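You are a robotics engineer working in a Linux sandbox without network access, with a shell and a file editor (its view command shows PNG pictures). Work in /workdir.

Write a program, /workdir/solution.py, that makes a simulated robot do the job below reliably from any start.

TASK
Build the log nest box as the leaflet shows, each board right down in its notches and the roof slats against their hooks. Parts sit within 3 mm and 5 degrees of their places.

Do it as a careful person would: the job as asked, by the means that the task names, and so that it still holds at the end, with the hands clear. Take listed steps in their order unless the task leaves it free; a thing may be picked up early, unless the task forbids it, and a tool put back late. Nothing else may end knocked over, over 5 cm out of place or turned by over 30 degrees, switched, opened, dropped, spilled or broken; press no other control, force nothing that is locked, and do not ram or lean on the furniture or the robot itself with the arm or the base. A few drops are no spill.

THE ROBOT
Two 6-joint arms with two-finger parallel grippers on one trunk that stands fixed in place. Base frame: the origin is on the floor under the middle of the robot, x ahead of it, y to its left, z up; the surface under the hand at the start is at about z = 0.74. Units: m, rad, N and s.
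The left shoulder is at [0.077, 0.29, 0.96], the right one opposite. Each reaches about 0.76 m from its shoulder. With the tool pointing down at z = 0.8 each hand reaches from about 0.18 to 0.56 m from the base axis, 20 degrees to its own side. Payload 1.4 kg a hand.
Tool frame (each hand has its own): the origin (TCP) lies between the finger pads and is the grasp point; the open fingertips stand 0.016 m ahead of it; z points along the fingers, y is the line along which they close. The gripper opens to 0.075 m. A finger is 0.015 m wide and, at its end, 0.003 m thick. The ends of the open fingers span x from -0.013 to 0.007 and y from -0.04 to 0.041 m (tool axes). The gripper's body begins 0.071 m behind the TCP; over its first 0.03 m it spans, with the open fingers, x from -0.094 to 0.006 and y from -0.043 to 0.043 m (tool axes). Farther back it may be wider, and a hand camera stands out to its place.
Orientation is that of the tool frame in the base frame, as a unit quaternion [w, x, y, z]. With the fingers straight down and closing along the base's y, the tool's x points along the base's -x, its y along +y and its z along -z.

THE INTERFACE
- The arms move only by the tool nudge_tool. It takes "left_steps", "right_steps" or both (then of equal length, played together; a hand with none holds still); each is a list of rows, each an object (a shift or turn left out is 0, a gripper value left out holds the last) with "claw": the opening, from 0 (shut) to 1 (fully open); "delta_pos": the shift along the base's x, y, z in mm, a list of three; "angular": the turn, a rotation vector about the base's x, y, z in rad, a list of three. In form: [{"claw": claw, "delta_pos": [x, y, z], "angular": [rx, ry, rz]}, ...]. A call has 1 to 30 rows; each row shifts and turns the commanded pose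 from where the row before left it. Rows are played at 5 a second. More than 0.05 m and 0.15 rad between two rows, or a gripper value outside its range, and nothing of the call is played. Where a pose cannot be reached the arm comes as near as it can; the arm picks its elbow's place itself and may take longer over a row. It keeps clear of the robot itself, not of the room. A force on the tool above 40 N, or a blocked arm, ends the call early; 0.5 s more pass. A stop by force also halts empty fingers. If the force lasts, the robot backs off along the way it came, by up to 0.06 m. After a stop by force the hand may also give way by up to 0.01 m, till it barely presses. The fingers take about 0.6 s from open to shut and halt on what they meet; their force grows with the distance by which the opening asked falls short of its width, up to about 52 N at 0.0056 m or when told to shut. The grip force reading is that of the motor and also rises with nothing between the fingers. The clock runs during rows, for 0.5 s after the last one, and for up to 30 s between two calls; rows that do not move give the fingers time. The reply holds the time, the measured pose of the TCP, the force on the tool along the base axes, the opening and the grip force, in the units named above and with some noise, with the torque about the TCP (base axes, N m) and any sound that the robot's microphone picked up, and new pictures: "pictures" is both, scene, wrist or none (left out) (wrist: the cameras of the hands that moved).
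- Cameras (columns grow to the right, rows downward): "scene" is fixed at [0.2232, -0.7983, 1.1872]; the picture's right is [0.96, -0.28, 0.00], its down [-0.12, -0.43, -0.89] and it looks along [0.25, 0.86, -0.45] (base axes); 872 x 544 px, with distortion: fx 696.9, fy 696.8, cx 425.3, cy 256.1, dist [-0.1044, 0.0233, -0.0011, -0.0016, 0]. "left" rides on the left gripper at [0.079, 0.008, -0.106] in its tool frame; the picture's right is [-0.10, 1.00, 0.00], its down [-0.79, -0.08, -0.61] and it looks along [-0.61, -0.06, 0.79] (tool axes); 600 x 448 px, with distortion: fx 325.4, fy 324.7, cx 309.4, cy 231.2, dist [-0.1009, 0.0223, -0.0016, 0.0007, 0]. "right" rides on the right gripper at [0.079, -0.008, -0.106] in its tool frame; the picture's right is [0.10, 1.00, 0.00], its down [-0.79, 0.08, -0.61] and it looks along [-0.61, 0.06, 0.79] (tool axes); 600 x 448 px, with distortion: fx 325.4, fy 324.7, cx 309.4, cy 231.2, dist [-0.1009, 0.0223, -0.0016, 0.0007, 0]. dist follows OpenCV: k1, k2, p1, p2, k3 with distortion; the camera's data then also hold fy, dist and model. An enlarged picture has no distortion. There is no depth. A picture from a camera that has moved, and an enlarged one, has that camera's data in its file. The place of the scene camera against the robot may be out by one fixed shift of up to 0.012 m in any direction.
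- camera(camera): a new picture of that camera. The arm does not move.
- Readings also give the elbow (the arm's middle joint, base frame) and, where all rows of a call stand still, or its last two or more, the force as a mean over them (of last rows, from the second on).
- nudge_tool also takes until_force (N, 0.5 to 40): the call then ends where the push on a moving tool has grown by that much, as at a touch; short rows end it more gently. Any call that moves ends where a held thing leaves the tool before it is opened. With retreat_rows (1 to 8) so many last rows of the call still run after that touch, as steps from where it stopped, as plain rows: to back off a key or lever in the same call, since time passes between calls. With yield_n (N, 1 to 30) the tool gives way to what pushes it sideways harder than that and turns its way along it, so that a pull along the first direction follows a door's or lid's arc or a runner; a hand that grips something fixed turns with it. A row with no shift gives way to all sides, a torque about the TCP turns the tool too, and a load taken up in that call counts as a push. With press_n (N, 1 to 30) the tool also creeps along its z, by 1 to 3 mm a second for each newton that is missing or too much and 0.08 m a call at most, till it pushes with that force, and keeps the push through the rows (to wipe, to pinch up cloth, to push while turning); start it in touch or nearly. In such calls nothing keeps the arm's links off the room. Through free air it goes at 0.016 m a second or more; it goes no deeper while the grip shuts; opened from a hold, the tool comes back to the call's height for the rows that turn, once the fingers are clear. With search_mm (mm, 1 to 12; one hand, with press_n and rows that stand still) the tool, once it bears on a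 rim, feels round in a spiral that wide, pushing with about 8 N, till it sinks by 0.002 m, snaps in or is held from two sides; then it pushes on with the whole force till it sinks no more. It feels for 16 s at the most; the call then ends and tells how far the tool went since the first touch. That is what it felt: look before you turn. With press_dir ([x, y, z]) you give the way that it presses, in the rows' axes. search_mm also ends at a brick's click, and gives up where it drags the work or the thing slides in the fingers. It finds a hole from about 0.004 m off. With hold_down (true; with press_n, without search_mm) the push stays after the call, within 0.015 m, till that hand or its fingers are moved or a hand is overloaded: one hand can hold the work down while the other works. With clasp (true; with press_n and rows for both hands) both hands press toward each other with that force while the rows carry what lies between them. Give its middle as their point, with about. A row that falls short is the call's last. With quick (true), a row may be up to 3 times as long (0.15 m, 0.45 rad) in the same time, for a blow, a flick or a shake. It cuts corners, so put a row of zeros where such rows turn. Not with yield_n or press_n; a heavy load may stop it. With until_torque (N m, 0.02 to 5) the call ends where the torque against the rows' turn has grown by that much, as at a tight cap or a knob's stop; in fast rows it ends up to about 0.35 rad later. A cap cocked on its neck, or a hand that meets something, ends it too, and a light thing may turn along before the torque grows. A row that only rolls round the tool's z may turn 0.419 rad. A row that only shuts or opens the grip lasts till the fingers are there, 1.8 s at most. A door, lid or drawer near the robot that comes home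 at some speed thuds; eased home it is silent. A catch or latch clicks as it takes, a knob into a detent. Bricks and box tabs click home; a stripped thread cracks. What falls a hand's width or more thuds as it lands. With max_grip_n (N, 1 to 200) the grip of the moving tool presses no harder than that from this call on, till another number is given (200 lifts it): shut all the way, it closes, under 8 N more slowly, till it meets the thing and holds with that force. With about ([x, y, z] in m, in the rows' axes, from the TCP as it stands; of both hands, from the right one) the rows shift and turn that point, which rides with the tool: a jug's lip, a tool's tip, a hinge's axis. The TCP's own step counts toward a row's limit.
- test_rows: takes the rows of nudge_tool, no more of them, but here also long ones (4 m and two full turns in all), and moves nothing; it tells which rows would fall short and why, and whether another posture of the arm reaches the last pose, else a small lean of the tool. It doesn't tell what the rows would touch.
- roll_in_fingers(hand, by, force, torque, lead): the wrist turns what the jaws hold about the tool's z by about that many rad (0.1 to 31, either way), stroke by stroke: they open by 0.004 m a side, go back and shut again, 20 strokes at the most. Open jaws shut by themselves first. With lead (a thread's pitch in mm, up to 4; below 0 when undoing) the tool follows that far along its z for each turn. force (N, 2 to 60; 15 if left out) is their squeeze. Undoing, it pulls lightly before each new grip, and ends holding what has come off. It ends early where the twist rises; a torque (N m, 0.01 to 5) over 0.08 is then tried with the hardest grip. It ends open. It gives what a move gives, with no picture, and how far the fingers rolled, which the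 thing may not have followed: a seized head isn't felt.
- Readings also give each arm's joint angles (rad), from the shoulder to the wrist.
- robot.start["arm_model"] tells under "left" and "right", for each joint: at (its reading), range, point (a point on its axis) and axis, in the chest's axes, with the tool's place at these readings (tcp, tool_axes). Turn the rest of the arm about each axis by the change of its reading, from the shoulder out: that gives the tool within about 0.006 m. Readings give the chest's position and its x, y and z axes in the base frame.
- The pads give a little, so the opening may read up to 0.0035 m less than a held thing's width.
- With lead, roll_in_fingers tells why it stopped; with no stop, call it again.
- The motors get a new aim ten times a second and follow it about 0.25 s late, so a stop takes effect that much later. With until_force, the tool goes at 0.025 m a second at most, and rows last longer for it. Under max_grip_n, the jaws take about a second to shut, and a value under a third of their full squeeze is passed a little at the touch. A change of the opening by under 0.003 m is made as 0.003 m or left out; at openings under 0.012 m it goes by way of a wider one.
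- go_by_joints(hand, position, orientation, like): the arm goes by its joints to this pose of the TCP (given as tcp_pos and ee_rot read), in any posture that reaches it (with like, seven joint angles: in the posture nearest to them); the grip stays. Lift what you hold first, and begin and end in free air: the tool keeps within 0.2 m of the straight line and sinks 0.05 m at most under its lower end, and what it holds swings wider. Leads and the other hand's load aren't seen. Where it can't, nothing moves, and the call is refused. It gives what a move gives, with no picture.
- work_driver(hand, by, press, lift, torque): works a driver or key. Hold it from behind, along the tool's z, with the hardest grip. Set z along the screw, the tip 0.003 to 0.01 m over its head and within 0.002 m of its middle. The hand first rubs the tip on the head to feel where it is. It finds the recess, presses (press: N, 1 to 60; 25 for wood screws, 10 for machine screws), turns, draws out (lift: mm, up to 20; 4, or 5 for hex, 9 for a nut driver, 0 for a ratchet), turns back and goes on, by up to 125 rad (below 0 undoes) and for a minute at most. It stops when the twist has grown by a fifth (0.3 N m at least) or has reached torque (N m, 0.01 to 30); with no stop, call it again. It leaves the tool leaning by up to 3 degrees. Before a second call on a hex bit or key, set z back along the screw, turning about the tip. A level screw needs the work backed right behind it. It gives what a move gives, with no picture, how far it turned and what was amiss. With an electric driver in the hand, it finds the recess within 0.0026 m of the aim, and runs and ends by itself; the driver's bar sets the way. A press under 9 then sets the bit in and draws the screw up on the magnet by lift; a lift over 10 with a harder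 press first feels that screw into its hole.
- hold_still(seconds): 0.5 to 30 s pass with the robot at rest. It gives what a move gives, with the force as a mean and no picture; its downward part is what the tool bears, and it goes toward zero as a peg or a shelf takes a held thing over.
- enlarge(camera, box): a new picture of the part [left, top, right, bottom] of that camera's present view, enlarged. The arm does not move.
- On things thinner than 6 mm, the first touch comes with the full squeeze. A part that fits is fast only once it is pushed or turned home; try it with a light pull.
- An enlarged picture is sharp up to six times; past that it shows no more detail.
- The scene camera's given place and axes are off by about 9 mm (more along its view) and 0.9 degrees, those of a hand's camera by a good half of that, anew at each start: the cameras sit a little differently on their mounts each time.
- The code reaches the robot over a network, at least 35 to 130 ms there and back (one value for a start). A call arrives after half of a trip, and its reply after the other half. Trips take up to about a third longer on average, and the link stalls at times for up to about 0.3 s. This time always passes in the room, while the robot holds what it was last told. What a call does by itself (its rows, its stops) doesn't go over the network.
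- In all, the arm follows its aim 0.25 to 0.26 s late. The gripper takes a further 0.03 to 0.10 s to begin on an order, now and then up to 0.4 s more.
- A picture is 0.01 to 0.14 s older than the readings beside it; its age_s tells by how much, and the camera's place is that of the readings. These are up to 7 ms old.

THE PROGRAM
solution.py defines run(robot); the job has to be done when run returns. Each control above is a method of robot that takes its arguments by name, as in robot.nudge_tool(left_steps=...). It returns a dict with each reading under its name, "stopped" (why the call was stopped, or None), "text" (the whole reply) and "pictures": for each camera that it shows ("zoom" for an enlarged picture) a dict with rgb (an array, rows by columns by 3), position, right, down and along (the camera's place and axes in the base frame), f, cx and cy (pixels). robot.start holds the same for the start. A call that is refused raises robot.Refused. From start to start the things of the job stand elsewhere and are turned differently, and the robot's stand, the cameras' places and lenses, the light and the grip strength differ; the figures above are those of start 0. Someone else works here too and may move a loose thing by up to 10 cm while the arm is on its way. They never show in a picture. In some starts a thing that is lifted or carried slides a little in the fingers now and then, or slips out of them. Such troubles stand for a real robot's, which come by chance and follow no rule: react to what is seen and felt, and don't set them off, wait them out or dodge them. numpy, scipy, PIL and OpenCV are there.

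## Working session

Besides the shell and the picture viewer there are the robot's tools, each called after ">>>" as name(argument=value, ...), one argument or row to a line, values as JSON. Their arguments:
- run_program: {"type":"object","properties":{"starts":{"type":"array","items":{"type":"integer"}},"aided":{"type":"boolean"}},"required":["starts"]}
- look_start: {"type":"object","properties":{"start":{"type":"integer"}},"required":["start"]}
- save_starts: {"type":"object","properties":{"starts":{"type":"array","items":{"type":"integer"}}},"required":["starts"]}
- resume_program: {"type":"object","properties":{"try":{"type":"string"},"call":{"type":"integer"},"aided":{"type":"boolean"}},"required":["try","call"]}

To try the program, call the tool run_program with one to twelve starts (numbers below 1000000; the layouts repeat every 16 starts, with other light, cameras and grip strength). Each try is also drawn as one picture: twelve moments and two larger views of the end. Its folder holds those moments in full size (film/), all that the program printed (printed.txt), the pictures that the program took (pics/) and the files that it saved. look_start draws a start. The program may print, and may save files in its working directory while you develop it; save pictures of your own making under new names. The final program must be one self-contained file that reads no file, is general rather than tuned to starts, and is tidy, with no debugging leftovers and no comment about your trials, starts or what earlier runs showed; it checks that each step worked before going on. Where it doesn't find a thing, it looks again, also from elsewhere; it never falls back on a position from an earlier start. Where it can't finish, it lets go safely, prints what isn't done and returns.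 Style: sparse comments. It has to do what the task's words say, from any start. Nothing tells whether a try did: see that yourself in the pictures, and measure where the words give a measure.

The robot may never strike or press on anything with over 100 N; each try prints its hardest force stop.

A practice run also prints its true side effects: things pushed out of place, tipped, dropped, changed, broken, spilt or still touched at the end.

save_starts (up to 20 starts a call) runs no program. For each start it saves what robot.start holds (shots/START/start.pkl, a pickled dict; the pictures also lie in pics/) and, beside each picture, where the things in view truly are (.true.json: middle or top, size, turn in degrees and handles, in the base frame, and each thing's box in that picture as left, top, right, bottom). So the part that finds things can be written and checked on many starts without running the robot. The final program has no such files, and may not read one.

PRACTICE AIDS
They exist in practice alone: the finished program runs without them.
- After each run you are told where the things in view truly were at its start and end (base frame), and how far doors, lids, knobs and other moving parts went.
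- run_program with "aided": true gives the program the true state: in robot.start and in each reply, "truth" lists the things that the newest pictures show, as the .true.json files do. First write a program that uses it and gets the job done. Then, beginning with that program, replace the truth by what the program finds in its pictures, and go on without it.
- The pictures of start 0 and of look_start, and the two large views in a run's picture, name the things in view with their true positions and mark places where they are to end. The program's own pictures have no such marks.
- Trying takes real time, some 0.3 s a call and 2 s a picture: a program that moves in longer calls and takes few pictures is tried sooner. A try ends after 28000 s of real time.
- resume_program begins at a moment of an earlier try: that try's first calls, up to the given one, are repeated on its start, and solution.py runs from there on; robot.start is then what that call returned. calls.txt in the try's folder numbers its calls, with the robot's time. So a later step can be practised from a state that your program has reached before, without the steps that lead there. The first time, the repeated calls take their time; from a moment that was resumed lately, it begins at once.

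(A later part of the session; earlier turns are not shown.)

View /workdir/tmp/a.png

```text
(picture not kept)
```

```bash
cd /workdir && cat src/c_vision.py
```

```text
# ---------------------------------------------------------------- pictures and edge fitting

def camera_pose(picture):
    u, _, v = np.linalg.svd(np.array([picture["right"], picture["down"], picture["along"]]).T)
    return pose(picture["position"], u @ v)


class View:
    """An undistorted picture from a camera, with the hand that stands in its way."""

    def __init__(self, picture, camera, hand=None):
        self.rgb, self.camera, self.hand = picture["rgb"], camera, hand
        self.f, self.centre = picture["f"], np.array([picture["cx"], picture["cy"]])
        self.size = np.array(self.rgb.shape[1::-1])
        self.tone = np.log(cv2.GaussianBlur(self.rgb.astype(np.float32), (0, 0), 0.8) + 20)
        self.grid = np.mgrid[3:self.size[0]:6, 3:self.size[1]:6].reshape(2, -1).T.astype(float)

    def balance(self, mat, weight):
        """Makes the tones relative to the mat's shade. Refines that shade from this picture and returns it."""
        shades, rays = self.lookup(self.grid[None])[0] @ SHADE, self.rays(self.grid)
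        hand, spots = cast(self.eye, rays, self.riders)[1] == 0, self.ground(rays)
        if mat is None:
            mat = np.r_[4.7, np.median(shades[hand], 0)[1:] - self.hand.shades.mean(0)[1:]]
        shades, found = shades[~hand & (np.abs(spots[:, :2] - [0.4, 0]) < [0.2, 0.4]).all(1)], mat
        for window in (0.05, 0.035) if weight else (0.07, 0.045, 0.035):
            alike = shades[np.all(np.abs(shades - found) < [0.7, window, window], 1)]
            found = np.median(alike, 0) if len(alike) > 60 else found
        mat = np.r_[found[0], (mat[1:] * weight + found[1:] * (len(alike) + 1)) / (weight + len(alike) + 1)]
        self.tone -= (mat @ np.linalg.inv(SHADE)).astype(np.float32)
        return mat, weight + len(alike)

    @property
    def eye(self):
        return self.camera.T[:3, 3]

    @property
    def riders(self):
        return [Body(self.hand, self.camera.T @ inv(self.camera.local))] if self.hand else []

    def project(self, points):
        c = (points - self.eye) @ self.camera.T[:3, :3]
        return c[..., :2] / np.maximum(c[..., 2:], 1e-3) * self.f + self.centre, c[..., 2]

    def rays(self, pixels):
        c = np.concatenate([(pixels - self.centre) / self.f, np.ones(pixels.shape[:-1] + (1,))], -1)
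        return c @ self.camera.T[:3, :3].T

    def ground(self, rays, height=MAT):
        return self.eye + rays * (height - self.eye[2]) / np.minimum(rays[..., 2:], -1e-3)

    def inside(self, pixels, margin=2):
        return np.all((pixels >= margin) & (pixels <= self.size - 1 - margin), -1)

    def frames(self, shape, T):
        return self.inside(self.project(apply(T, shape.corners))[0], -4).all()

    def lookup(self, pixels):
        p = pixels.astype(np.float32)
        return cv2.remap(self.tone, p[..., 0], p[..., 1], cv2.INTER_LINEAR, borderMode=cv2.BORDER_REPLICATE)

    def patches(self):
        """For each kind of part, a half-size map of where its shades are near."""
        return {s: cv2.dilate(s.like(self.tone[::2, ::2]).astype(np.uint8), np.ones((3, 3))) for s in KIT}

    def halved(self, points):
        at = (self.project(points)[0].clip(-9, 9999) * 0.5 + 0.25).astype(np.int32).clip(0, self.size // 2 - 1)
        return at[..., 1], at[..., 0]

    def edge_maps(self):
        """Half-size maps of edges in brightness and in hue, one for each of twelve directions."""
        small = cv2.resize(self.tone, None, fx=0.5, fy=0.5, interpolation=cv2.INTER_AREA)
        small, maps = cv2.GaussianBlur(small, (0, 0), 0.5), []
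        for plane in (small.mean(2), 2 * (small[..., 0] - small[..., 1])):
            gx, gy = (cv2.Sobel(plane, cv2.CV_32F, *d, scale=0.125) for d in ((1, 0), (0, 1)))
            size = np.hypot(gx, gy) + 1e-6
            for a in np.arange(12) * 30 * DEG:
                facing = np.clip((gx * math.cos(a) + gy * math.sin(a)) / size, 0, 1) ** 6
                maps.append(cv2.GaussianBlur(facing * size / (size + 0.06), (0, 0), 0.8))
        maps = np.array(maps)
        maps[:, [0, -1]] = maps[:, :, [0, -1]] = 0
        return maps

    def segments(self):
        """Straight edges in the picture, longest first."""
        planes = self.tone.mean(2) * 95 + 150, (self.tone[..., 0] - self.tone[..., 1]) * 200 + 100
        found = [cv2.createLineSegmentDetector().detect(p.clip(0, 255).astype(np.uint8))[0] for p in planes]
        ends = np.vstack([np.zeros((0, 1, 4))] + [f for f in found if f is not None]).reshape(-1, 2, 2)
        length = np.linalg.norm(ends[:, 1] - ends[:, 0], axis=1)
        order = np.argsort(-length)
        return ends[order[length[order] > 22]]


def cast(origin, rays, bodies):
    """For each ray: the depth of the first hit, the body's index (or -1) and the face's normal."""
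    depth, index, normal = np.full(len(rays), np.inf), np.full(len(rays), -1), np.tile(Z, (len(rays), 1))
    for k, body in enumerate(bodies):
        shape, R = body.shape, body.T[:3, :3]
        o, d = (origin - body.T[:3, 3]) @ R, rays @ R + 1e-12
        a, b = (shape.low - o) / d, (shape.high - o) / d
        near, far = np.minimum(a, b).max(1), np.maximum(a, b).min(1)
        some = np.flatnonzero((near < far) & (far > 0) & (near < depth))
        if not len(some):
            continue
        slope = (d[some] @ shape.planes[..., :3].reshape(-1, 3).T).reshape(len(some), *shape.planes.shape[:2]) + 1e-15
        t = -(shape.planes[..., :3] @ o + shape.planes[..., 3]) / slope
        entry = np.where(slope < 0, t, -np.inf)
        first = entry.max(2)
        first[(first > np.where(slope > 0, t, np.inf).min(2)) | (first < 0)] = np.inf
        piece, rows = first.argmin(1), np.arange(len(some))
        hit = first[rows, piece] < depth[some]
        face = entry[rows, piece].argmax(1)
        depth[some[hit]], index[some[hit]] = first[rows, piece][hit], k
        normal[some[hit]] = shape.planes[piece[hit], face[hit], :3] @ R.T
    return depth, index, normal


def expected_tone(index, normal, bodies):
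    tones = np.array([b.shape.tone for b in bodies] + [np.zeros(3)])[index]
    return tones + np.log(0.65 + 0.35 * np.clip(normal[:, 2:], -0.5, 1))


class Edges:
    """Points on the edges of some bodies that one view should show, each with the contrast to expect."""

    def __init__(self, view, targets, others=(), spacing=6.0):
        riders = view.riders
        bodies = targets + [b for b in others if b not in targets] + riders
        self.view, self.targets = view, targets
        owner, local, tangent = [], [], []
        for k, body in enumerate(targets):
            ends = body.shape.edges
            px, depth = view.project(apply(body.T, ends))
            counts = np.minimum(np.linalg.norm(px[:, 1] - px[:, 0], axis=1) / spacing + 0.4, 70).astype(int)
            counts[depth.min(1) < 0.01] = 0
            which = np.repeat(np.arange(len(ends)), counts)
            along = (np.arange(len(which)) - np.repeat(np.cumsum(counts) - counts, counts) + 0.5) / counts[which]
            step = ends[which, 1] - ends[which, 0]
            owner.append(np.full(len(which), k))
            local.append(ends[which, 0] + along[:, None] * step)
            tangent.append(step / np.linalg.norm(step, axis=1, keepdims=True) @ body.T[:3, :3].T)
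        self.owner, self.local, tangent = np.concatenate(owner), np.vstack(local), np.vstack(tangent)
        points = self.points()
        px, depth = view.project(points)
        along = view.project(points + tangent * 1e-4)[0] - px
        self.normal = along[:, ::-1] * [1, -1] / (np.linalg.norm(along, axis=1, keepdims=True) + 1e-12)
        keep = view.inside(px, 4)
        keep[keep] = cast(view.eye, view.rays(px[keep]), bodies)[0] > depth[keep] - 0.6 * MM
        self.keep(keep)
        px, n = px[keep], keep.sum()
        offsets = np.array([-3.0, -0.6, 0.6, 3.0])[:, None, None]
        _, index, facing = cast(view.eye, view.rays(px + offsets * self.normal).reshape(-1, 3), bodies)
        tone, index = expected_tone(index, facing, bodies).reshape(4, n, 3), index.reshape(4, n)
        self.contrast = tone[2] - tone[1]
        self.open = (index[1] < 0) != (index[2] < 0)
        clutter = np.maximum(np.linalg.norm(tone[0] - tone[1], axis=1), np.linalg.norm(tone[3] - tone[2], axis=1))
        size = np.linalg.norm(self.contrast, axis=1)
        racked = points[keep, 2] < MAT + 0.009
        self.weight = np.clip(size / 0.5, 0, 1) * np.where(clutter > 0.15, 0.4, 1.0) * np.where(racked, 0.3, 1.0)
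        self.keep((size > 0.1) & np.all(index < len(bodies) - len(riders), 0))

    def keep(self, mask):
        for name in ("owner", "local", "normal", "contrast", "open", "weight"):
            if hasattr(self, name):
                setattr(self, name, getattr(self, name)[mask])

    def points(self):
        T = np.array([b.T for b in self.targets])[self.owner]
        return np.einsum("nij,nj->ni", T[:, :3, :3], self.local) + T[:, :3, 3]

    def match(self, reach):
        """Finds up to three candidate places for each point along its normal, with their strengths."""
        self.found = self.strength = np.zeros((0, 3))
        if not len(self.owner):
            return
        px = self.view.project(self.points())[0]
        offsets = np.arange(-reach - 1, reach + 1.01, 0.5)
        line = px[:, None] + offsets[None, :, None] * self.normal[:, None]
        side = 1.5 * (self.normal[:, ::-1] * [1, -1])[:, None]
        colour = np.exp(sum(self.view.lookup(line + k * side) for k in (-1, 0, 1)) / 3)
        slope = (colour[:, 4:] - colour[:, :-4]) / colour.mean(1, keepdims=True)
        unit = self.contrast / np.linalg.norm(self.contrast, axis=1, keepdims=True)
        unsigned = np.where(self.open, 0.6, 0.15)[:, None] * np.linalg.norm(slope, axis=2)
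        s = np.maximum(np.einsum("nkc,nc->nk", slope, unit), unsigned)
        peak = np.where((s[:, 1:-1] > s[:, :-2]) & (s[:, 1:-1] >= s[:, 2:]), s[:, 1:-1], 0)
        best = np.argsort(-peak, axis=1)[:, :3]
        a, b, c = (np.take_along_axis(s, best + k, 1) for k in range(3))
        fine = np.clip(0.5 * (a - c) / np.minimum(a - 2 * b + c, -1e-9), -0.5, 0.5)
        self.found = np.sum(px * self.normal, 1)[:, None] + offsets[best + 3] + 0.5 * fine
        strength = np.take_along_axis(peak, best, 1)
        self.strength = np.clip((strength - 0.03) / 0.12, 0, 1) * np.sqrt(strength / (strength[:, :1] + 1e-9))

    def residuals(self, scale):
        """The miss in pixels of the likeliest candidate of each point, and how much to believe it."""
        miss = self.found - np.sum(self.view.project(self.points())[0] * self.normal, 1)[:, None]
        belief = self.strength / (1 + (miss / scale) ** 2) ** 2
        pick = belief.argmax(1)[:, None]
        return np.take_along_axis(miss, pick, 1)[:, 0], np.take_along_axis(belief, pick, 1)[:, 0]

    def gradients(self):
        """The points, and how each one's pixel moves along its normal as it moves in the room."""
        points, R = self.points(), self.view.camera.T[:3, :3]
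        c = (points - self.view.eye) @ R
        g = np.c_[self.normal, -np.sum(self.normal * c[:, :2], 1) / c[:, 2]] * self.view.f / c[:, 2:]
        return points, g @ R.T

    def scores(self, points):
        """For each row of trial places (one for every point), how much like these edges the picture is there."""
        parts = np.c_[self.contrast.mean(1), 2 * (self.contrast[:, 0] - self.contrast[:, 1])]
        channel = np.abs(parts).argmax(1)
        toward = self.normal * np.sign(parts[np.arange(len(parts)), channel])[:, None]
        direction, at = np.round(np.arctan2(toward[:, 1], toward[:, 0]) / (30 * DEG)).astype(int), self.view.halved(points)
        same, opposite = (self.view.edge_maps[(channel * 12 + (direction + k) % 12, *at)] for k in (0, 6))
        return np.maximum(same, 0.6 * self.open * opposite) @ self.weight / (self.weight.sum() + 3)

    def tally(self):
        """For each body: how much edge should show, and how much of it does."""
        self.match(3)
        n = len(self.targets)
        return np.bincount(self.owner, self.weight, n), np.bincount(self.owner, self.residuals(1.5)[1] * self.weight, n)

    def agreement(self):
        """The share of the edges that shows: of all, and of those that fix the first body along its length."""
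        self.match(3)
        belief, slope = self.residuals(1.5)[1], self.gradients()[1]
        lengthwise = self.weight * (np.abs(slope @ self.targets[0].T[:3, 0]) > 0.25 * np.linalg.norm(slope, axis=1))
        return belief @ self.weight / (self.weight.sum() + 3), belief @ lengthwise / (lengthwise.sum() + 1)


def solve(view, bodies, others, means, covariance, stages=((8, 3.0), (4, 1.5), (3, 1.0))):
    """Moves the camera and the bodies to fit the picture, given their joint prior. Returns the new covariance."""
    things, information = [view.camera] + bodies, np.linalg.inv(covariance)
    for reach, scale in stages:
        edges = Edges(view, bodies, others)
        edges.match(reach)
        rows = np.arange(len(edges.owner))
        # Bright faces look a little wider than they are; that must not pass for nearness.
        glare = np.eye(len(bodies))[edges.owner] * np.sign(edges.contrast.sum(1, keepdims=True))
        for step in range(5):
            miss, belief = edges.residuals(scale * max(1.0, 2.0 - 0.5 * step))
            points, slope = edges.gradients()
            origins = np.array([b.T[:3, 3] for b in bodies])[edges.owner]
            J = np.zeros((len(rows), len(things), 6))
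            J[:, 0] = -np.c_[slope, np.cross(points - view.eye, slope)]
            J[rows, edges.owner + 1] = np.c_[slope, np.cross(points - origins, slope)]
            J, w = J.reshape(len(rows), 6 * len(things)), belief * edges.weight / (1.5 * scale) ** 2
            J -= glare @ ((glare.T * w) @ J / (np.abs(glare.T) @ w + 1)[:, None])
            H = information + J.T @ (J * w[:, None])
            pull = information @ np.concatenate([difference(T, t.T) for T, t in zip(means, things)])
            for thing, d in zip(things, np.linalg.solve(H, pull + J.T @ (miss * w)).reshape(-1, 6)):
                thing.T = nudged(thing.T, d)
    return np.linalg.inv(H)


def likeliest_motion(edges, T, covariance, samples=3000):
    """Tries motions of all the edges about T, drawn from a covariance, and returns the best as a transform."""
    edges.keep(np.arange(len(edges.owner)) % (len(edges.owner) // 160 + 1) == 0)
    levers, random = edges.points() - T[:3, 3], np.random.default_rng(0)
    root, best = np.linalg.cholesky(covariance), np.zeros((1, 6))
    for width in (1.3, 0.4, 0.15):
        z = np.vstack([best, best[np.arange(samples) % len(best)] + width * random.standard_normal((samples, 6))])
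        d = z @ root.T
        moved = levers @ Rotation.from_rotvec(d[:, 3:]).as_matrix().transpose(0, 2, 1) + d[:, None, :3] + T[:3, 3]
        best = z[np.argsort(0.002 * (z * z).sum(1) - edges.scores(moved))[:10]]
    return nudged(T, root @ best[0]) @ inv(T)


def resting_guesses(view, segment, shape, rest, height):
    """Poses of a resting shape that lay one of its long upper edges on a straight edge in the picture."""
    rays = view.rays(segment)
    n = np.cross(*rays)
    ends = apply(shift(z=height) @ rest, shape.edges)
    long = np.linalg.norm(ends[:, 1] - ends[:, 0], axis=1) > 0.07
    upper = ends[:, :, 2].max(1) > height + 0.011
    seen = set()
    for a, b in ends[long & upper]:
        u, middle = b - a, (a + b) / 2
        ray = rays.mean(0)
        on = view.eye + ray * (middle[2] - view.eye[2]) / ray[2]
        ratio = -n[2] * u[2] / (norm(n[:2]) * norm(u[:2]) + 1e-12)
        if abs(ratio) > 1 or ray[2] > -0.15:
            continue
        for sign in (1, -1):
            yaw = math.atan2(n[1], n[0]) - math.atan2(u[1], u[0]) + sign * math.acos(ratio)
            T = turn(Z * yaw)
            T = pose(on - apply(T, middle)) @ T @ shift(z=height) @ rest
            key = tuple(np.round(np.r_[T[:3, 3], np.sort(apply(T, shape.corners)[:, 0])[:8]], 4))
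            if key not in seen:
                seen.add(key)
                yield T, np.cross(n, Z) / norm(n[:2])


def purity(view, bodies, others):
    """The share of what should show of some bodies that has their shades."""
    corners = view.project(np.vstack([apply(b.T, b.shape.corners) for b in bodies]))[0].clip(0, view.size - 1)
    pixels = np.stack(np.meshgrid(*np.linspace(corners.min(0), corners.max(0), 28).T), -1).reshape(-1, 2)
    rays, tones = view.rays(pixels), view.lookup(pixels[None])[0]
    depth, index, _ = cast(view.eye, rays, bodies + [b for b in others if b not in bodies] + view.riders)
    low, alike, weight = view.eye[2] + rays[:, 2] * depth.clip(0, 9) < MAT + 0.01, 5e-6, 1e-5
    for k, body in enumerate(bodies):
        shown = (index == k) * np.where(low & (body.shape is not SLAT and body.T[2, 2] > 0.9), 0.01, 1)
        alike, weight = alike + shown @ body.shape.like(tones), weight + shown.sum()
    return alike / weight
```

```bash
cd /workdir && cat src/g_plan.py
```

```text
# ---------------------------------------------------------------- the house, and ways to take hold of its parts

Slot = collections.namedtuple("Slot", "shape local stage spare", defaults=[0.0])
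Grasp = collections.namedtuple("Grasp", "tool width opening cost")
Hold = collections.namedtuple("Hold", "arm grasp twin")

LEANS = {0: 0.1, -10: 0.0, -20: 0.1, -30: 0.4, -38: 0.9, -46: 2.0, 10: 0.5, 20: 1.0, 30: 1.6, 38: 2.6}
HOVER, HANDOVER, HOPELESS = 0.045, 6.0, 40.0


def make_slots():
    """Where the parts belong on the floor, in the leaflet's order."""
    slots = []
    for k in range(5):
        board = shift(y=52 * MM, z=(34.8 + 20 * k) * MM)
        slots += [Slot(BOARD, turn(Z * (90 * (k + 1) + side) * DEG) @ board, k) for side in (0, 180)]
    slots += [Slot(GABLE, shift(y=side * MM, z=115 * MM), 5) for side in (52, -52)]
    for stage, up, spare in ((6, 19, 3.5), (7, 57, 7)):
        slat = shift(72 * MM, 0, 132 * MM) @ turn(Y * 35 * DEG) @ shift(-up * MM) @ turn(Z * 90 * DEG)
        slots += [Slot(SLAT, turn(Z * side * DEG) @ slat, stage, spare * MM) for side in (0, 180)]
    return slots + [Slot(RIDGE, shift(z=159.8 * MM) @ turn(Z * 90 * DEG), 8)]


def make_grasps(width, places, margins, rolls=(0,), yaws=(0,), leans=LEANS, cost=0.0, rank=0.2):
    """Grasps with the fingertips at (x, y, z) mm, in a part's axes rolled about its length, at various leans of the hand."""
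    hands = {lean: shift(z=0.06 * MM * abs(lean)) @ DOWN @ turn(Y * lean * DEG) @ shift(-1.5 * MM, 0, -16 * MM) for lean in leans}
    return [Grasp(turn(X * roll * DEG) @ pose(np.array(place) * MM) @ turn(Z * yaw * DEG) @ hands[lean],
                  width * MM, min(width + margin, 75) * MM, cost + LEANS[lean] + rank * k + (margins[0] - margin) * 0.08)
            for (k, place), margin, roll, yaw, lean in itertools.product(enumerate(places), margins, rolls, yaws, leans)]


def make_ends(width, x, z, margins):
    """Grasps at a part's end, which leave room for the other hand."""
    return [grasp for side, leans in ((-x, (-20, -30, -38, -46)), (x, (0, 10, 20, 30)))
            for grasp in make_grasps(width, [(side, 0, z)], margins, leans=leans, cost=0.5)]


def make_pickups():
    """Grasps that are good only for lifting a part that has fallen over and passing it to the other hand."""
    pick, both = functools.partial(make_grasps, cost=0.5, rank=0), (0, 180)
    ears = [(x, y, -3) for y in (17, -21) for x in (65.25, -65.25)]
    return {
        BOARD: (pick(39.5, [(x, 0, -4) for x in (36, -36, 65, -65)], (18, 10), [-90])
                + pick(13.5, ears[:2], (9,), [-90], [90], (0, 10, 20, 30), cost=1.5)
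                + pick(13.5, ears[2:], (9,), [-90], [90], (-20, -30, -38), cost=1.5)),
        GABLE: pick(62.8, [(9, -31.4, -4), (-9, -31.4, -4)], (12,), [-90], both),
        SLAT: pick(38, [(x, 0, -8) for x in (40, -40, 62, -62)], (18, 9), [180]),
        RIDGE: (pick(12.5, [(x, -31, 10) for x in (40, -40, 62, -62)], (16,), [-90], both)
                + pick(12, [(36, 0, -16), (-36, 0, -16)], (20,), [180])),
    }


def make_shoves(shape, side):
    """Places at a resting part's rear end from which the fingertips can push it along, or to one side."""
    shoves, tip = [], shift(z=16 * MM)
    for rest in shape.rests:
        corners = apply(rest, shape.corners) / MM
        low, high = corners.min(0), corners.max(0)
        middle, width = (low[1] + high[1]) / 2, high[1] - low[1]
        places = [(low[0] + (9 if side else -gap), middle - side * (width / 2 + gap), min(0.3 * high[2], 12)) for gap in (15, 9, 22)]
        grasps = [] if side else make_grasps(0, places[:1], (round(0.45 * width), 0), yaws=(0, 180))
        for grasp in make_grasps(0, places, (0,), yaws=range(0, 360, 45), leans=(0, -20, -38, 20), cost=1.5):
            grasps += [grasp._replace(tool=grasp.tool @ tip @ turn(X * cant * DEG) @ inv(tip)) for cant in (0, 30, -30)]
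        shoves += [grasp._replace(tool=inv(rest) @ grasp.tool) for grasp in grasps]
    return shoves


def pushed(T, side, way):
    """The motion of a part at T whose rear end is pushed this far."""
    along = T[:3, 0] * [1, 1, 0]
    pivot = pose(T[:3, 3] + 0.07 * along)
    return pivot @ turn(Z * -side * way / 0.13) @ inv(pivot) if side else pose(way * along)


SLOTS = make_slots()
GRASPS = {
    FLOOR: make_grasps(12, [(x, y, 17.5) for x in (-15, 10) for y in (52, -52)], (20,)),
    BOARD: make_grasps(12, [(-15, 0, -3), (0, 0, -3), (-30, 0, -3), (15, 0, -3)], (22,)),
    GABLE: make_grasps(12, [(-27, 0, 20), (24, 0, 20), (-38, 0, 16)], (22,)),
    SLAT: make_grasps(38, [(-15, 0, -1.5), (0, 0, -1.5), (-32, 0, -1.5), (15, 0, -1.5)], (18, 9)),
    RIDGE: make_grasps(42, [(-15, 0, 25.5), (0, 0, 25.5), (-32, 0, 25.5), (20, 0, 25.5)], (18, 9)),
}
ENDS = {BOARD: make_ends(12, 56, -5, (22,)), GABLE: make_ends(12, 52, 12, (22,)),
        SLAT: make_ends(38, 56, -2, (18, 9)), RIDGE: make_ends(42, 56, 23, (18,))}
PICKUPS = {shape: GRASPS[shape] + ENDS[shape] + more for shape, more in make_pickups().items()}
SHOVES = {side: {shape: make_shoves(shape, side) for shape in PICKUPS} for side in (0, 1, -1)}


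def tool_poses(shape, T, grasps):
    """The tool's pose for every twin pose of a part and every grasp."""
    return T[..., None, None, :, :] @ shape.twins[:, None] @ np.array([g.tool for g in grasps])


def raised(T, height):
    """Tool poses backed off as nearly upward as the fingers can slide along what lies between them."""
    away = Z - T[..., :3, 1] * T[..., 2:3, 1]
    T = T.copy()
    T[..., :3, 3] += height * away / (np.linalg.norm(away, axis=-1, keepdims=True) + 1e-9)
    return T


def backed(T, way):
    return T @ shift(z=-way)


def lowest(shape, poses):
    return (poses[..., 2, :3] @ shape.corners.T).min(-1) + poses[..., 2, 3]


def overreach(shape, poses):
    """How far a shape goes into the space behind the mat, where the leaflet leans."""
    return np.maximum(-lowest(shape, turn(Y * 63 * DEG) @ shift(-0.57, 0, -MAT) @ poses), 0)


def room_for(arm, hand, tools, obstacles):
    """How far the hand and the forearm stay from the obstacles at each of these poses."""
    room, forearm = clearance(hand, tools, obstacles), arm.chain.forearm(tools)
    for body in obstacles:
        points = apply(inv(body.T), forearm.reshape(-1, 3))
        room = np.minimum(room, body.shape.distance(points).reshape(forearm.shape[:2]).min(0) - 0.04)
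    # The robot guards its trunk by its readings, not by where the hand truly is.
    return np.minimum(room, clearance(hand, arm.chain.forward(arm.joints_for(tools)[0]), [Body(TRUNK, np.eye(4))]))


def strain(arm, tools, least=0.003):
    """What it costs the arm to come down to each of these tool poses, for all that its reach says."""
    slack = np.minimum(arm.slack(tools), arm.slack(raised(tools, HOVER)) + 0.002)
    cost = 40 * np.maximum(0.025 - slack, 0) + arm.reluctance(tools)
    return np.where((slack > least) & (tools[..., 2, 2] < -0.5), cost, np.inf)


def crowding(arm, gap, tools, obstacles, ground=MAT, least=0.003):
    """The same for the room around the hand."""
    hand, way = make_hand(round(gap / MM)), np.concatenate([raised(tools, h) for h in (0, 0.02, HOVER)])
    room = room_for(arm, hand, way, obstacles).reshape(3, -1).min(0)
    cost = 120 * np.maximum(0.012 - room, 0) + 30 * overreach(hand, tools)
    return np.where((room > least) & (lowest(hand, tools) > ground - 0.002), cost, np.inf)


def reach_costs(arm, shape, T, table=GRASPS, least=0.003):
    return np.array([g.cost for g in table[shape]]) + strain(arm, tool_poses(shape, T, table[shape]), least)


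def grasp_costs(arm, shape, T, obstacles, table=GRASPS):
    """What each twin pose and grasp of a part at T costs this arm."""
    costs, tools = reach_costs(arm, shape, T, table), tool_poses(shape, T, table[shape])
    openings = np.array([g.opening for g in table[shape]])
    for gap in set(openings):
        which = np.isfinite(costs) & (openings == gap)
        if which.any():
            costs[which] += crowding(arm, gap, tools[which], obstacles, min(lowest(shape, T), MAT))
    return costs


def transfer_costs(picks, places):
    """The cost of bringing each part to each slot, from each arm's costs by grasp at both ends."""
    direct = [(a[:, None, :b.shape[-1]] + b[..., None, :, :]).min(-1) for a, b in zip(picks, places)]
    passed = np.min(picks, (0, -1))[:, None] + np.min(places, (0, -1))[..., None, :] + HANDOVER
    return np.minimum(np.min(direct + [passed], 0), HOPELESS)


def site_costs(arms, sites, parts):
    """How awkward the building would be with the floor at each of these sites."""
    total = np.zeros(len(sites))
    for shape in (BOARD, GABLE, SLAT, RIDGE):
        some = [p for p in parts if p.shape is shape]
        if not some:
            continue
        slots = sites[:, None] @ np.array([s.local for s in SLOTS if s.shape is shape])
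        picks = [np.array([grasp_costs(arm, shape, p.T, [], PICKUPS).min(0) for p in some]) for arm in arms]
        chunks = np.array_split(slots, 1 + len(slots) // 40)
        places = [np.concatenate([reach_costs(arm, shape, c, least=0.008).min(-2) for c in chunks]) for arm in arms]
        total += [c[linear_sum_assignment(c)].sum() for c in transfer_costs(picks, places)]
        total += HOPELESS * np.isinf(np.min(places, (0, 3))).sum(1)
        for part in some:
            points = apply(part.T, np.outer((-0.05, 0, 0.05), X))[None] - sites[:, None, :3, 3]
            room = np.linalg.norm(np.maximum(np.abs(points @ sites[:, :3, :2]) - FLOOR.high[:2], 0), axis=2).min(1)
            total += 8 * (np.maximum((0.045 if shape is BOARD else 0.075) - room, 0) / 0.025) ** 2
    return total


def closeness(shape, local, gap):
    """What each twin pose and grasp costs a second hand for its nearness to one that holds the part at `local`."""
    meets = tool_poses(shape, local, GRASPS[shape] + ENDS[shape])
    hand = make_hand(round(GRASPS[shape][0].opening / MM))
    first = [Body(make_hand(round(gap / MM) + 12), backed(np.eye(4), way)) for way in (0, HOVER)]
    apart = np.min([clearance(hand, backed(meets.reshape(-1, 4, 4), way), first) for way in (0, HOVER)], 0)
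    return np.where(apart > 0.016, 150 * (0.03 - apart), np.inf).reshape(meets.shape[:2])


@functools.lru_cache(None)
def passes(shape):
    return np.array([closeness(shape, inv(g.tool), g.width).min(0) + g.cost + HANDOVER for g in ENDS[shape]])


def hold_costs(shape, places):
    """Adds to each arm's costs of placing by each grasp those of holding the part at an end and passing it on."""
    costs = np.c_[places, np.full((2, len(ENDS[shape])), np.inf)]
    for _ in range(3):
        costs = np.c_[places, (passes(shape) + costs[::-1, None]).min(2)]
    return costs


def find_meeting(giver, taker, shape, local, costs, obstacles, peril):
    """Where one hand can pass a part that it holds at `local` to the other: the cost, its pose there, and the new hold."""
    grasps = GRASPS[shape] + ENDS[shape]
    meets, hand = tool_poses(shape, local, grasps), make_hand(round(grasps[0].opening / MM))
    spots = RANDOM.uniform([0.3, -0.22, 0.88], [0.5, 0.22, 1.08], (16000, 3))
    poses = pose(spots, Rotation.from_quat(RANDOM.standard_normal((len(spots), 4))).as_matrix())
    poses = poses[giver.slack(poses) > 0.025]
    options, risks = [], peril(poses @ local) + 5 * (poses[:, 2, 3] - 0.9)
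    for twin, g in zip(*np.unravel_index(np.argsort(costs, None)[:24], costs.shape)):
        ends = [(giver, poses), (taker, poses @ meets[twin, g])]
        slack = np.min([arm.slack(backed(T, way)) for arm, T in ends for way in (0, HOVER)], 0)
        total = costs[twin, g] + risks + 25 * np.maximum(0.07 - slack, 0)
        total += sum(T[:, 2, 2] + 1 + arm.reluctance(T) for arm, T in ends)
        options += [(total[k], twin, g, k) for k in np.flatnonzero((slack > 0.025) & np.isfinite(total))]
    for cost, twin, g, k in sorted(options)[:150]:
        mine, yours = (np.array([T, backed(T, 2 * HOVER)]) for T in (poses[k], poses[k] @ meets[twin, g]))
        room = [room_for(giver, hand, mine, obstacles + taker.bodies(yours[0])[1:]), clearance(shape, mine @ local, obstacles),
                room_for(taker, hand, yours, obstacles + giver.bodies(mine[0])[1:])]
        if np.min(room) > 0.025 and lowest(hand, np.r_[mine, yours]).min() > MAT + 0.08:
            return cost, poses[k], Hold(taker, grasps[g], shape.twins[twin])
    return np.inf, None, None


def viewpoints(arm, spot, distances, tilts, count):
    """Random tool poses from which the camera looks at a spot past the fingers."""
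    R = Rotation.from_euler("ZYZ", RANDOM.uniform(*zip((-math.pi, math.pi), tilts, (-math.pi, math.pi)), (count, 3))).as_matrix()
    eyes = spot + RANDOM.uniform(*distances, (count, 1)) * R[:, :, 2]
    return pose(eyes, R) @ DOWN @ turn(X * -18 * DEG) @ inv(arm.camera.local)


def best_viewpoint(arm, tools, costs, obstacles):
    hand, costs = make_hand(75), costs + arm.reluctance(tools) + 0.15 * np.linalg.norm(arm.joints_for(tools)[0] - arm.q, axis=1)
    free = (arm.slack(tools) > 0.012) & (lowest(hand, tools) > MAT + 0.1) & (overreach(hand, tools) == 0)
    usable = np.flatnonzero(free & np.isfinite(costs))
    usable = usable[np.argsort(costs[usable])[:80]]
    usable = usable[room_for(arm, hand, tools[usable], obstacles) > 0.025] if len(usable) else usable
    return (costs[usable[0]], tools[usable[0]]) if len(usable) else (np.inf, None)


def find_vantage(arm, spot, distance, obstacles):
    """The cost of looking steeply down on a spot, and the tool's pose for it."""
    tools = viewpoints(arm, spot, (distance, 1.5 * distance), (0, 0.8), 3000)
    back = (tools @ arm.camera.local)[:, :3, 3] - spot
    ranges = np.linalg.norm(back, axis=1)
    return best_viewpoint(arm, tools, 2 * np.arccos(back[:, 2] / ranges) ** 2 + 2 * ranges / distance, obstacles)


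def find_outlook(arm, points, obstacles):
    """A tool pose, well off to the arm's own side, from which the camera sees all these points at a low angle."""
    spot = points.mean(0)
    tools = np.concatenate([[arm.T], viewpoints(arm, spot, (0.3, 0.54), (0.85, 1.3), 20000)])
    cameras = tools @ arm.camera.local
    rays, back = (points - cameras[:, None, :3, 3]) @ cameras[:, :3, :3], cameras[:, :3, 3] - spot
    framed = np.all(np.abs(rays[..., :2] + [0, 0.35] * rays[..., 2:]) < [0.85, 0.32] * rays[..., 2:], (1, 2))
    aside = arm.sign * (tools[:, 1, 3] - spot[1])
    costs = 25 * (back[:, 2] / np.linalg.norm(back, axis=1) - 0.4) ** 2 + 15 * np.maximum(0.34 - aside, 0)
    costs += 25 * np.maximum(0.06 - arm.slack(tools), 0)
    costs[0] -= 2
    return best_viewpoint(arm, tools, np.where(framed & (aside > 0.12), costs, np.inf), obstacles)[1]


def find_route(arm, goal, hand, obstacles, inland, tries=0):
    """Stations on a short way to the goal that keeps the hand and what it holds clear of everything."""
    def room(poses):
        space, low = room_for(arm, hand, poses, obstacles), lowest(hand, poses)
        if arm.held:
            carried = poses @ arm.held.local
            space = np.minimum(space, clearance(arm.held.shape, carried, obstacles))
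            low = np.minimum(low, lowest(arm.held.shape, carried))
        return space, low

    def clear(i, j):
        poses = arm.poses_for(np.linspace(joints[i], joints[j], 2 + int(lengths[i, j] * 2.5)))
        gone = np.linalg.norm((poses[:, None] - ends)[..., :2, :] @ [0.06, 0, 0, 1], axis=2)
        space, low = room(poses)
        return (np.all(space > np.minimum(0.022 - 0.003 * tries, (end_space - 0.002 + 0.3 * gone).min(1)))
                and np.all(low > np.minimum(MAT + 0.07 - 0.008 * tries, (end_low - 0.004 + 0.5 * gone).min(1))))

    ends = np.array([arm.T, goal])
    end_space, end_low = room(ends)
    nodes = [away(T, way) for T in ends for way in (0.03, 0.06, 0.1) for away in (raised, backed)]
    for share, straight, lift, pull, tilt in RANDOM.uniform([-0.6, 0, 0, -0.03, -0.1], [1.6, 1, 0.2, 0.1, 0.6], (240 + 100 * tries, 5)):
        shares = np.clip([1 - share, share], 0, 1)
        T = arm.poses_for(shares @ arm.joints_for(ends)[0])
        T[:3, 3] += straight * (shares @ ends[:, :3, 3] - T[:3, 3])
        out = (T[:3, 3] - arm.chain.point[0]) * [1, 1, 0]
        jitter = tries * RANDOM.standard_normal(6) * [0.015, 0.015, 0.015, 0.08, 0.08, 0.15]
        nodes.append(nudged(T, np.r_[lift * Z - pull * out / norm(out), tilt * np.cross(out, Z) / norm(out)] + jitter))
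    nodes = np.array(nodes)
    if arm.held:
        nodes = nodes[inland(nodes @ arm.held.local) > min(0.06, *inland(ends @ arm.held.local)) - 0.01 - 0.03 * tries]
    nodes = np.concatenate([ends, nodes[arm.slack(nodes, 0.002) > 0.004]])
    nodes = nodes[room(nodes)[0] >= min(0.02, end_space.min())][:76]
    joints = arm.joints_for(nodes)[0]
    lengths = 1 + np.linalg.norm((joints[:, None] - joints) * [10, 9, 8, 6, 6, 5], axis=2)
    checked = set()
    for _ in range(300):
        before = shortest_path(lengths, indices=1, return_predecessors=True)[1]
        if before[0] < 0:
            break
        path = [0]
        while path[-1] != 1:
            path.append(before[path[-1]])
        blocked = next((leg for leg in zip(path, path[1:]) if leg not in checked and (checked.add(leg) or not clear(*leg))), None)
        if blocked is None:
            return nodes[path[1:]]
        lengths[blocked] = lengths[blocked[::-1]] = np.inf
    if tries < 4:
        return find_route(arm, goal, hand, obstacles, inland, tries + 1)
    raise Slipped(f"no clear way for the {arm.side} hand")
```

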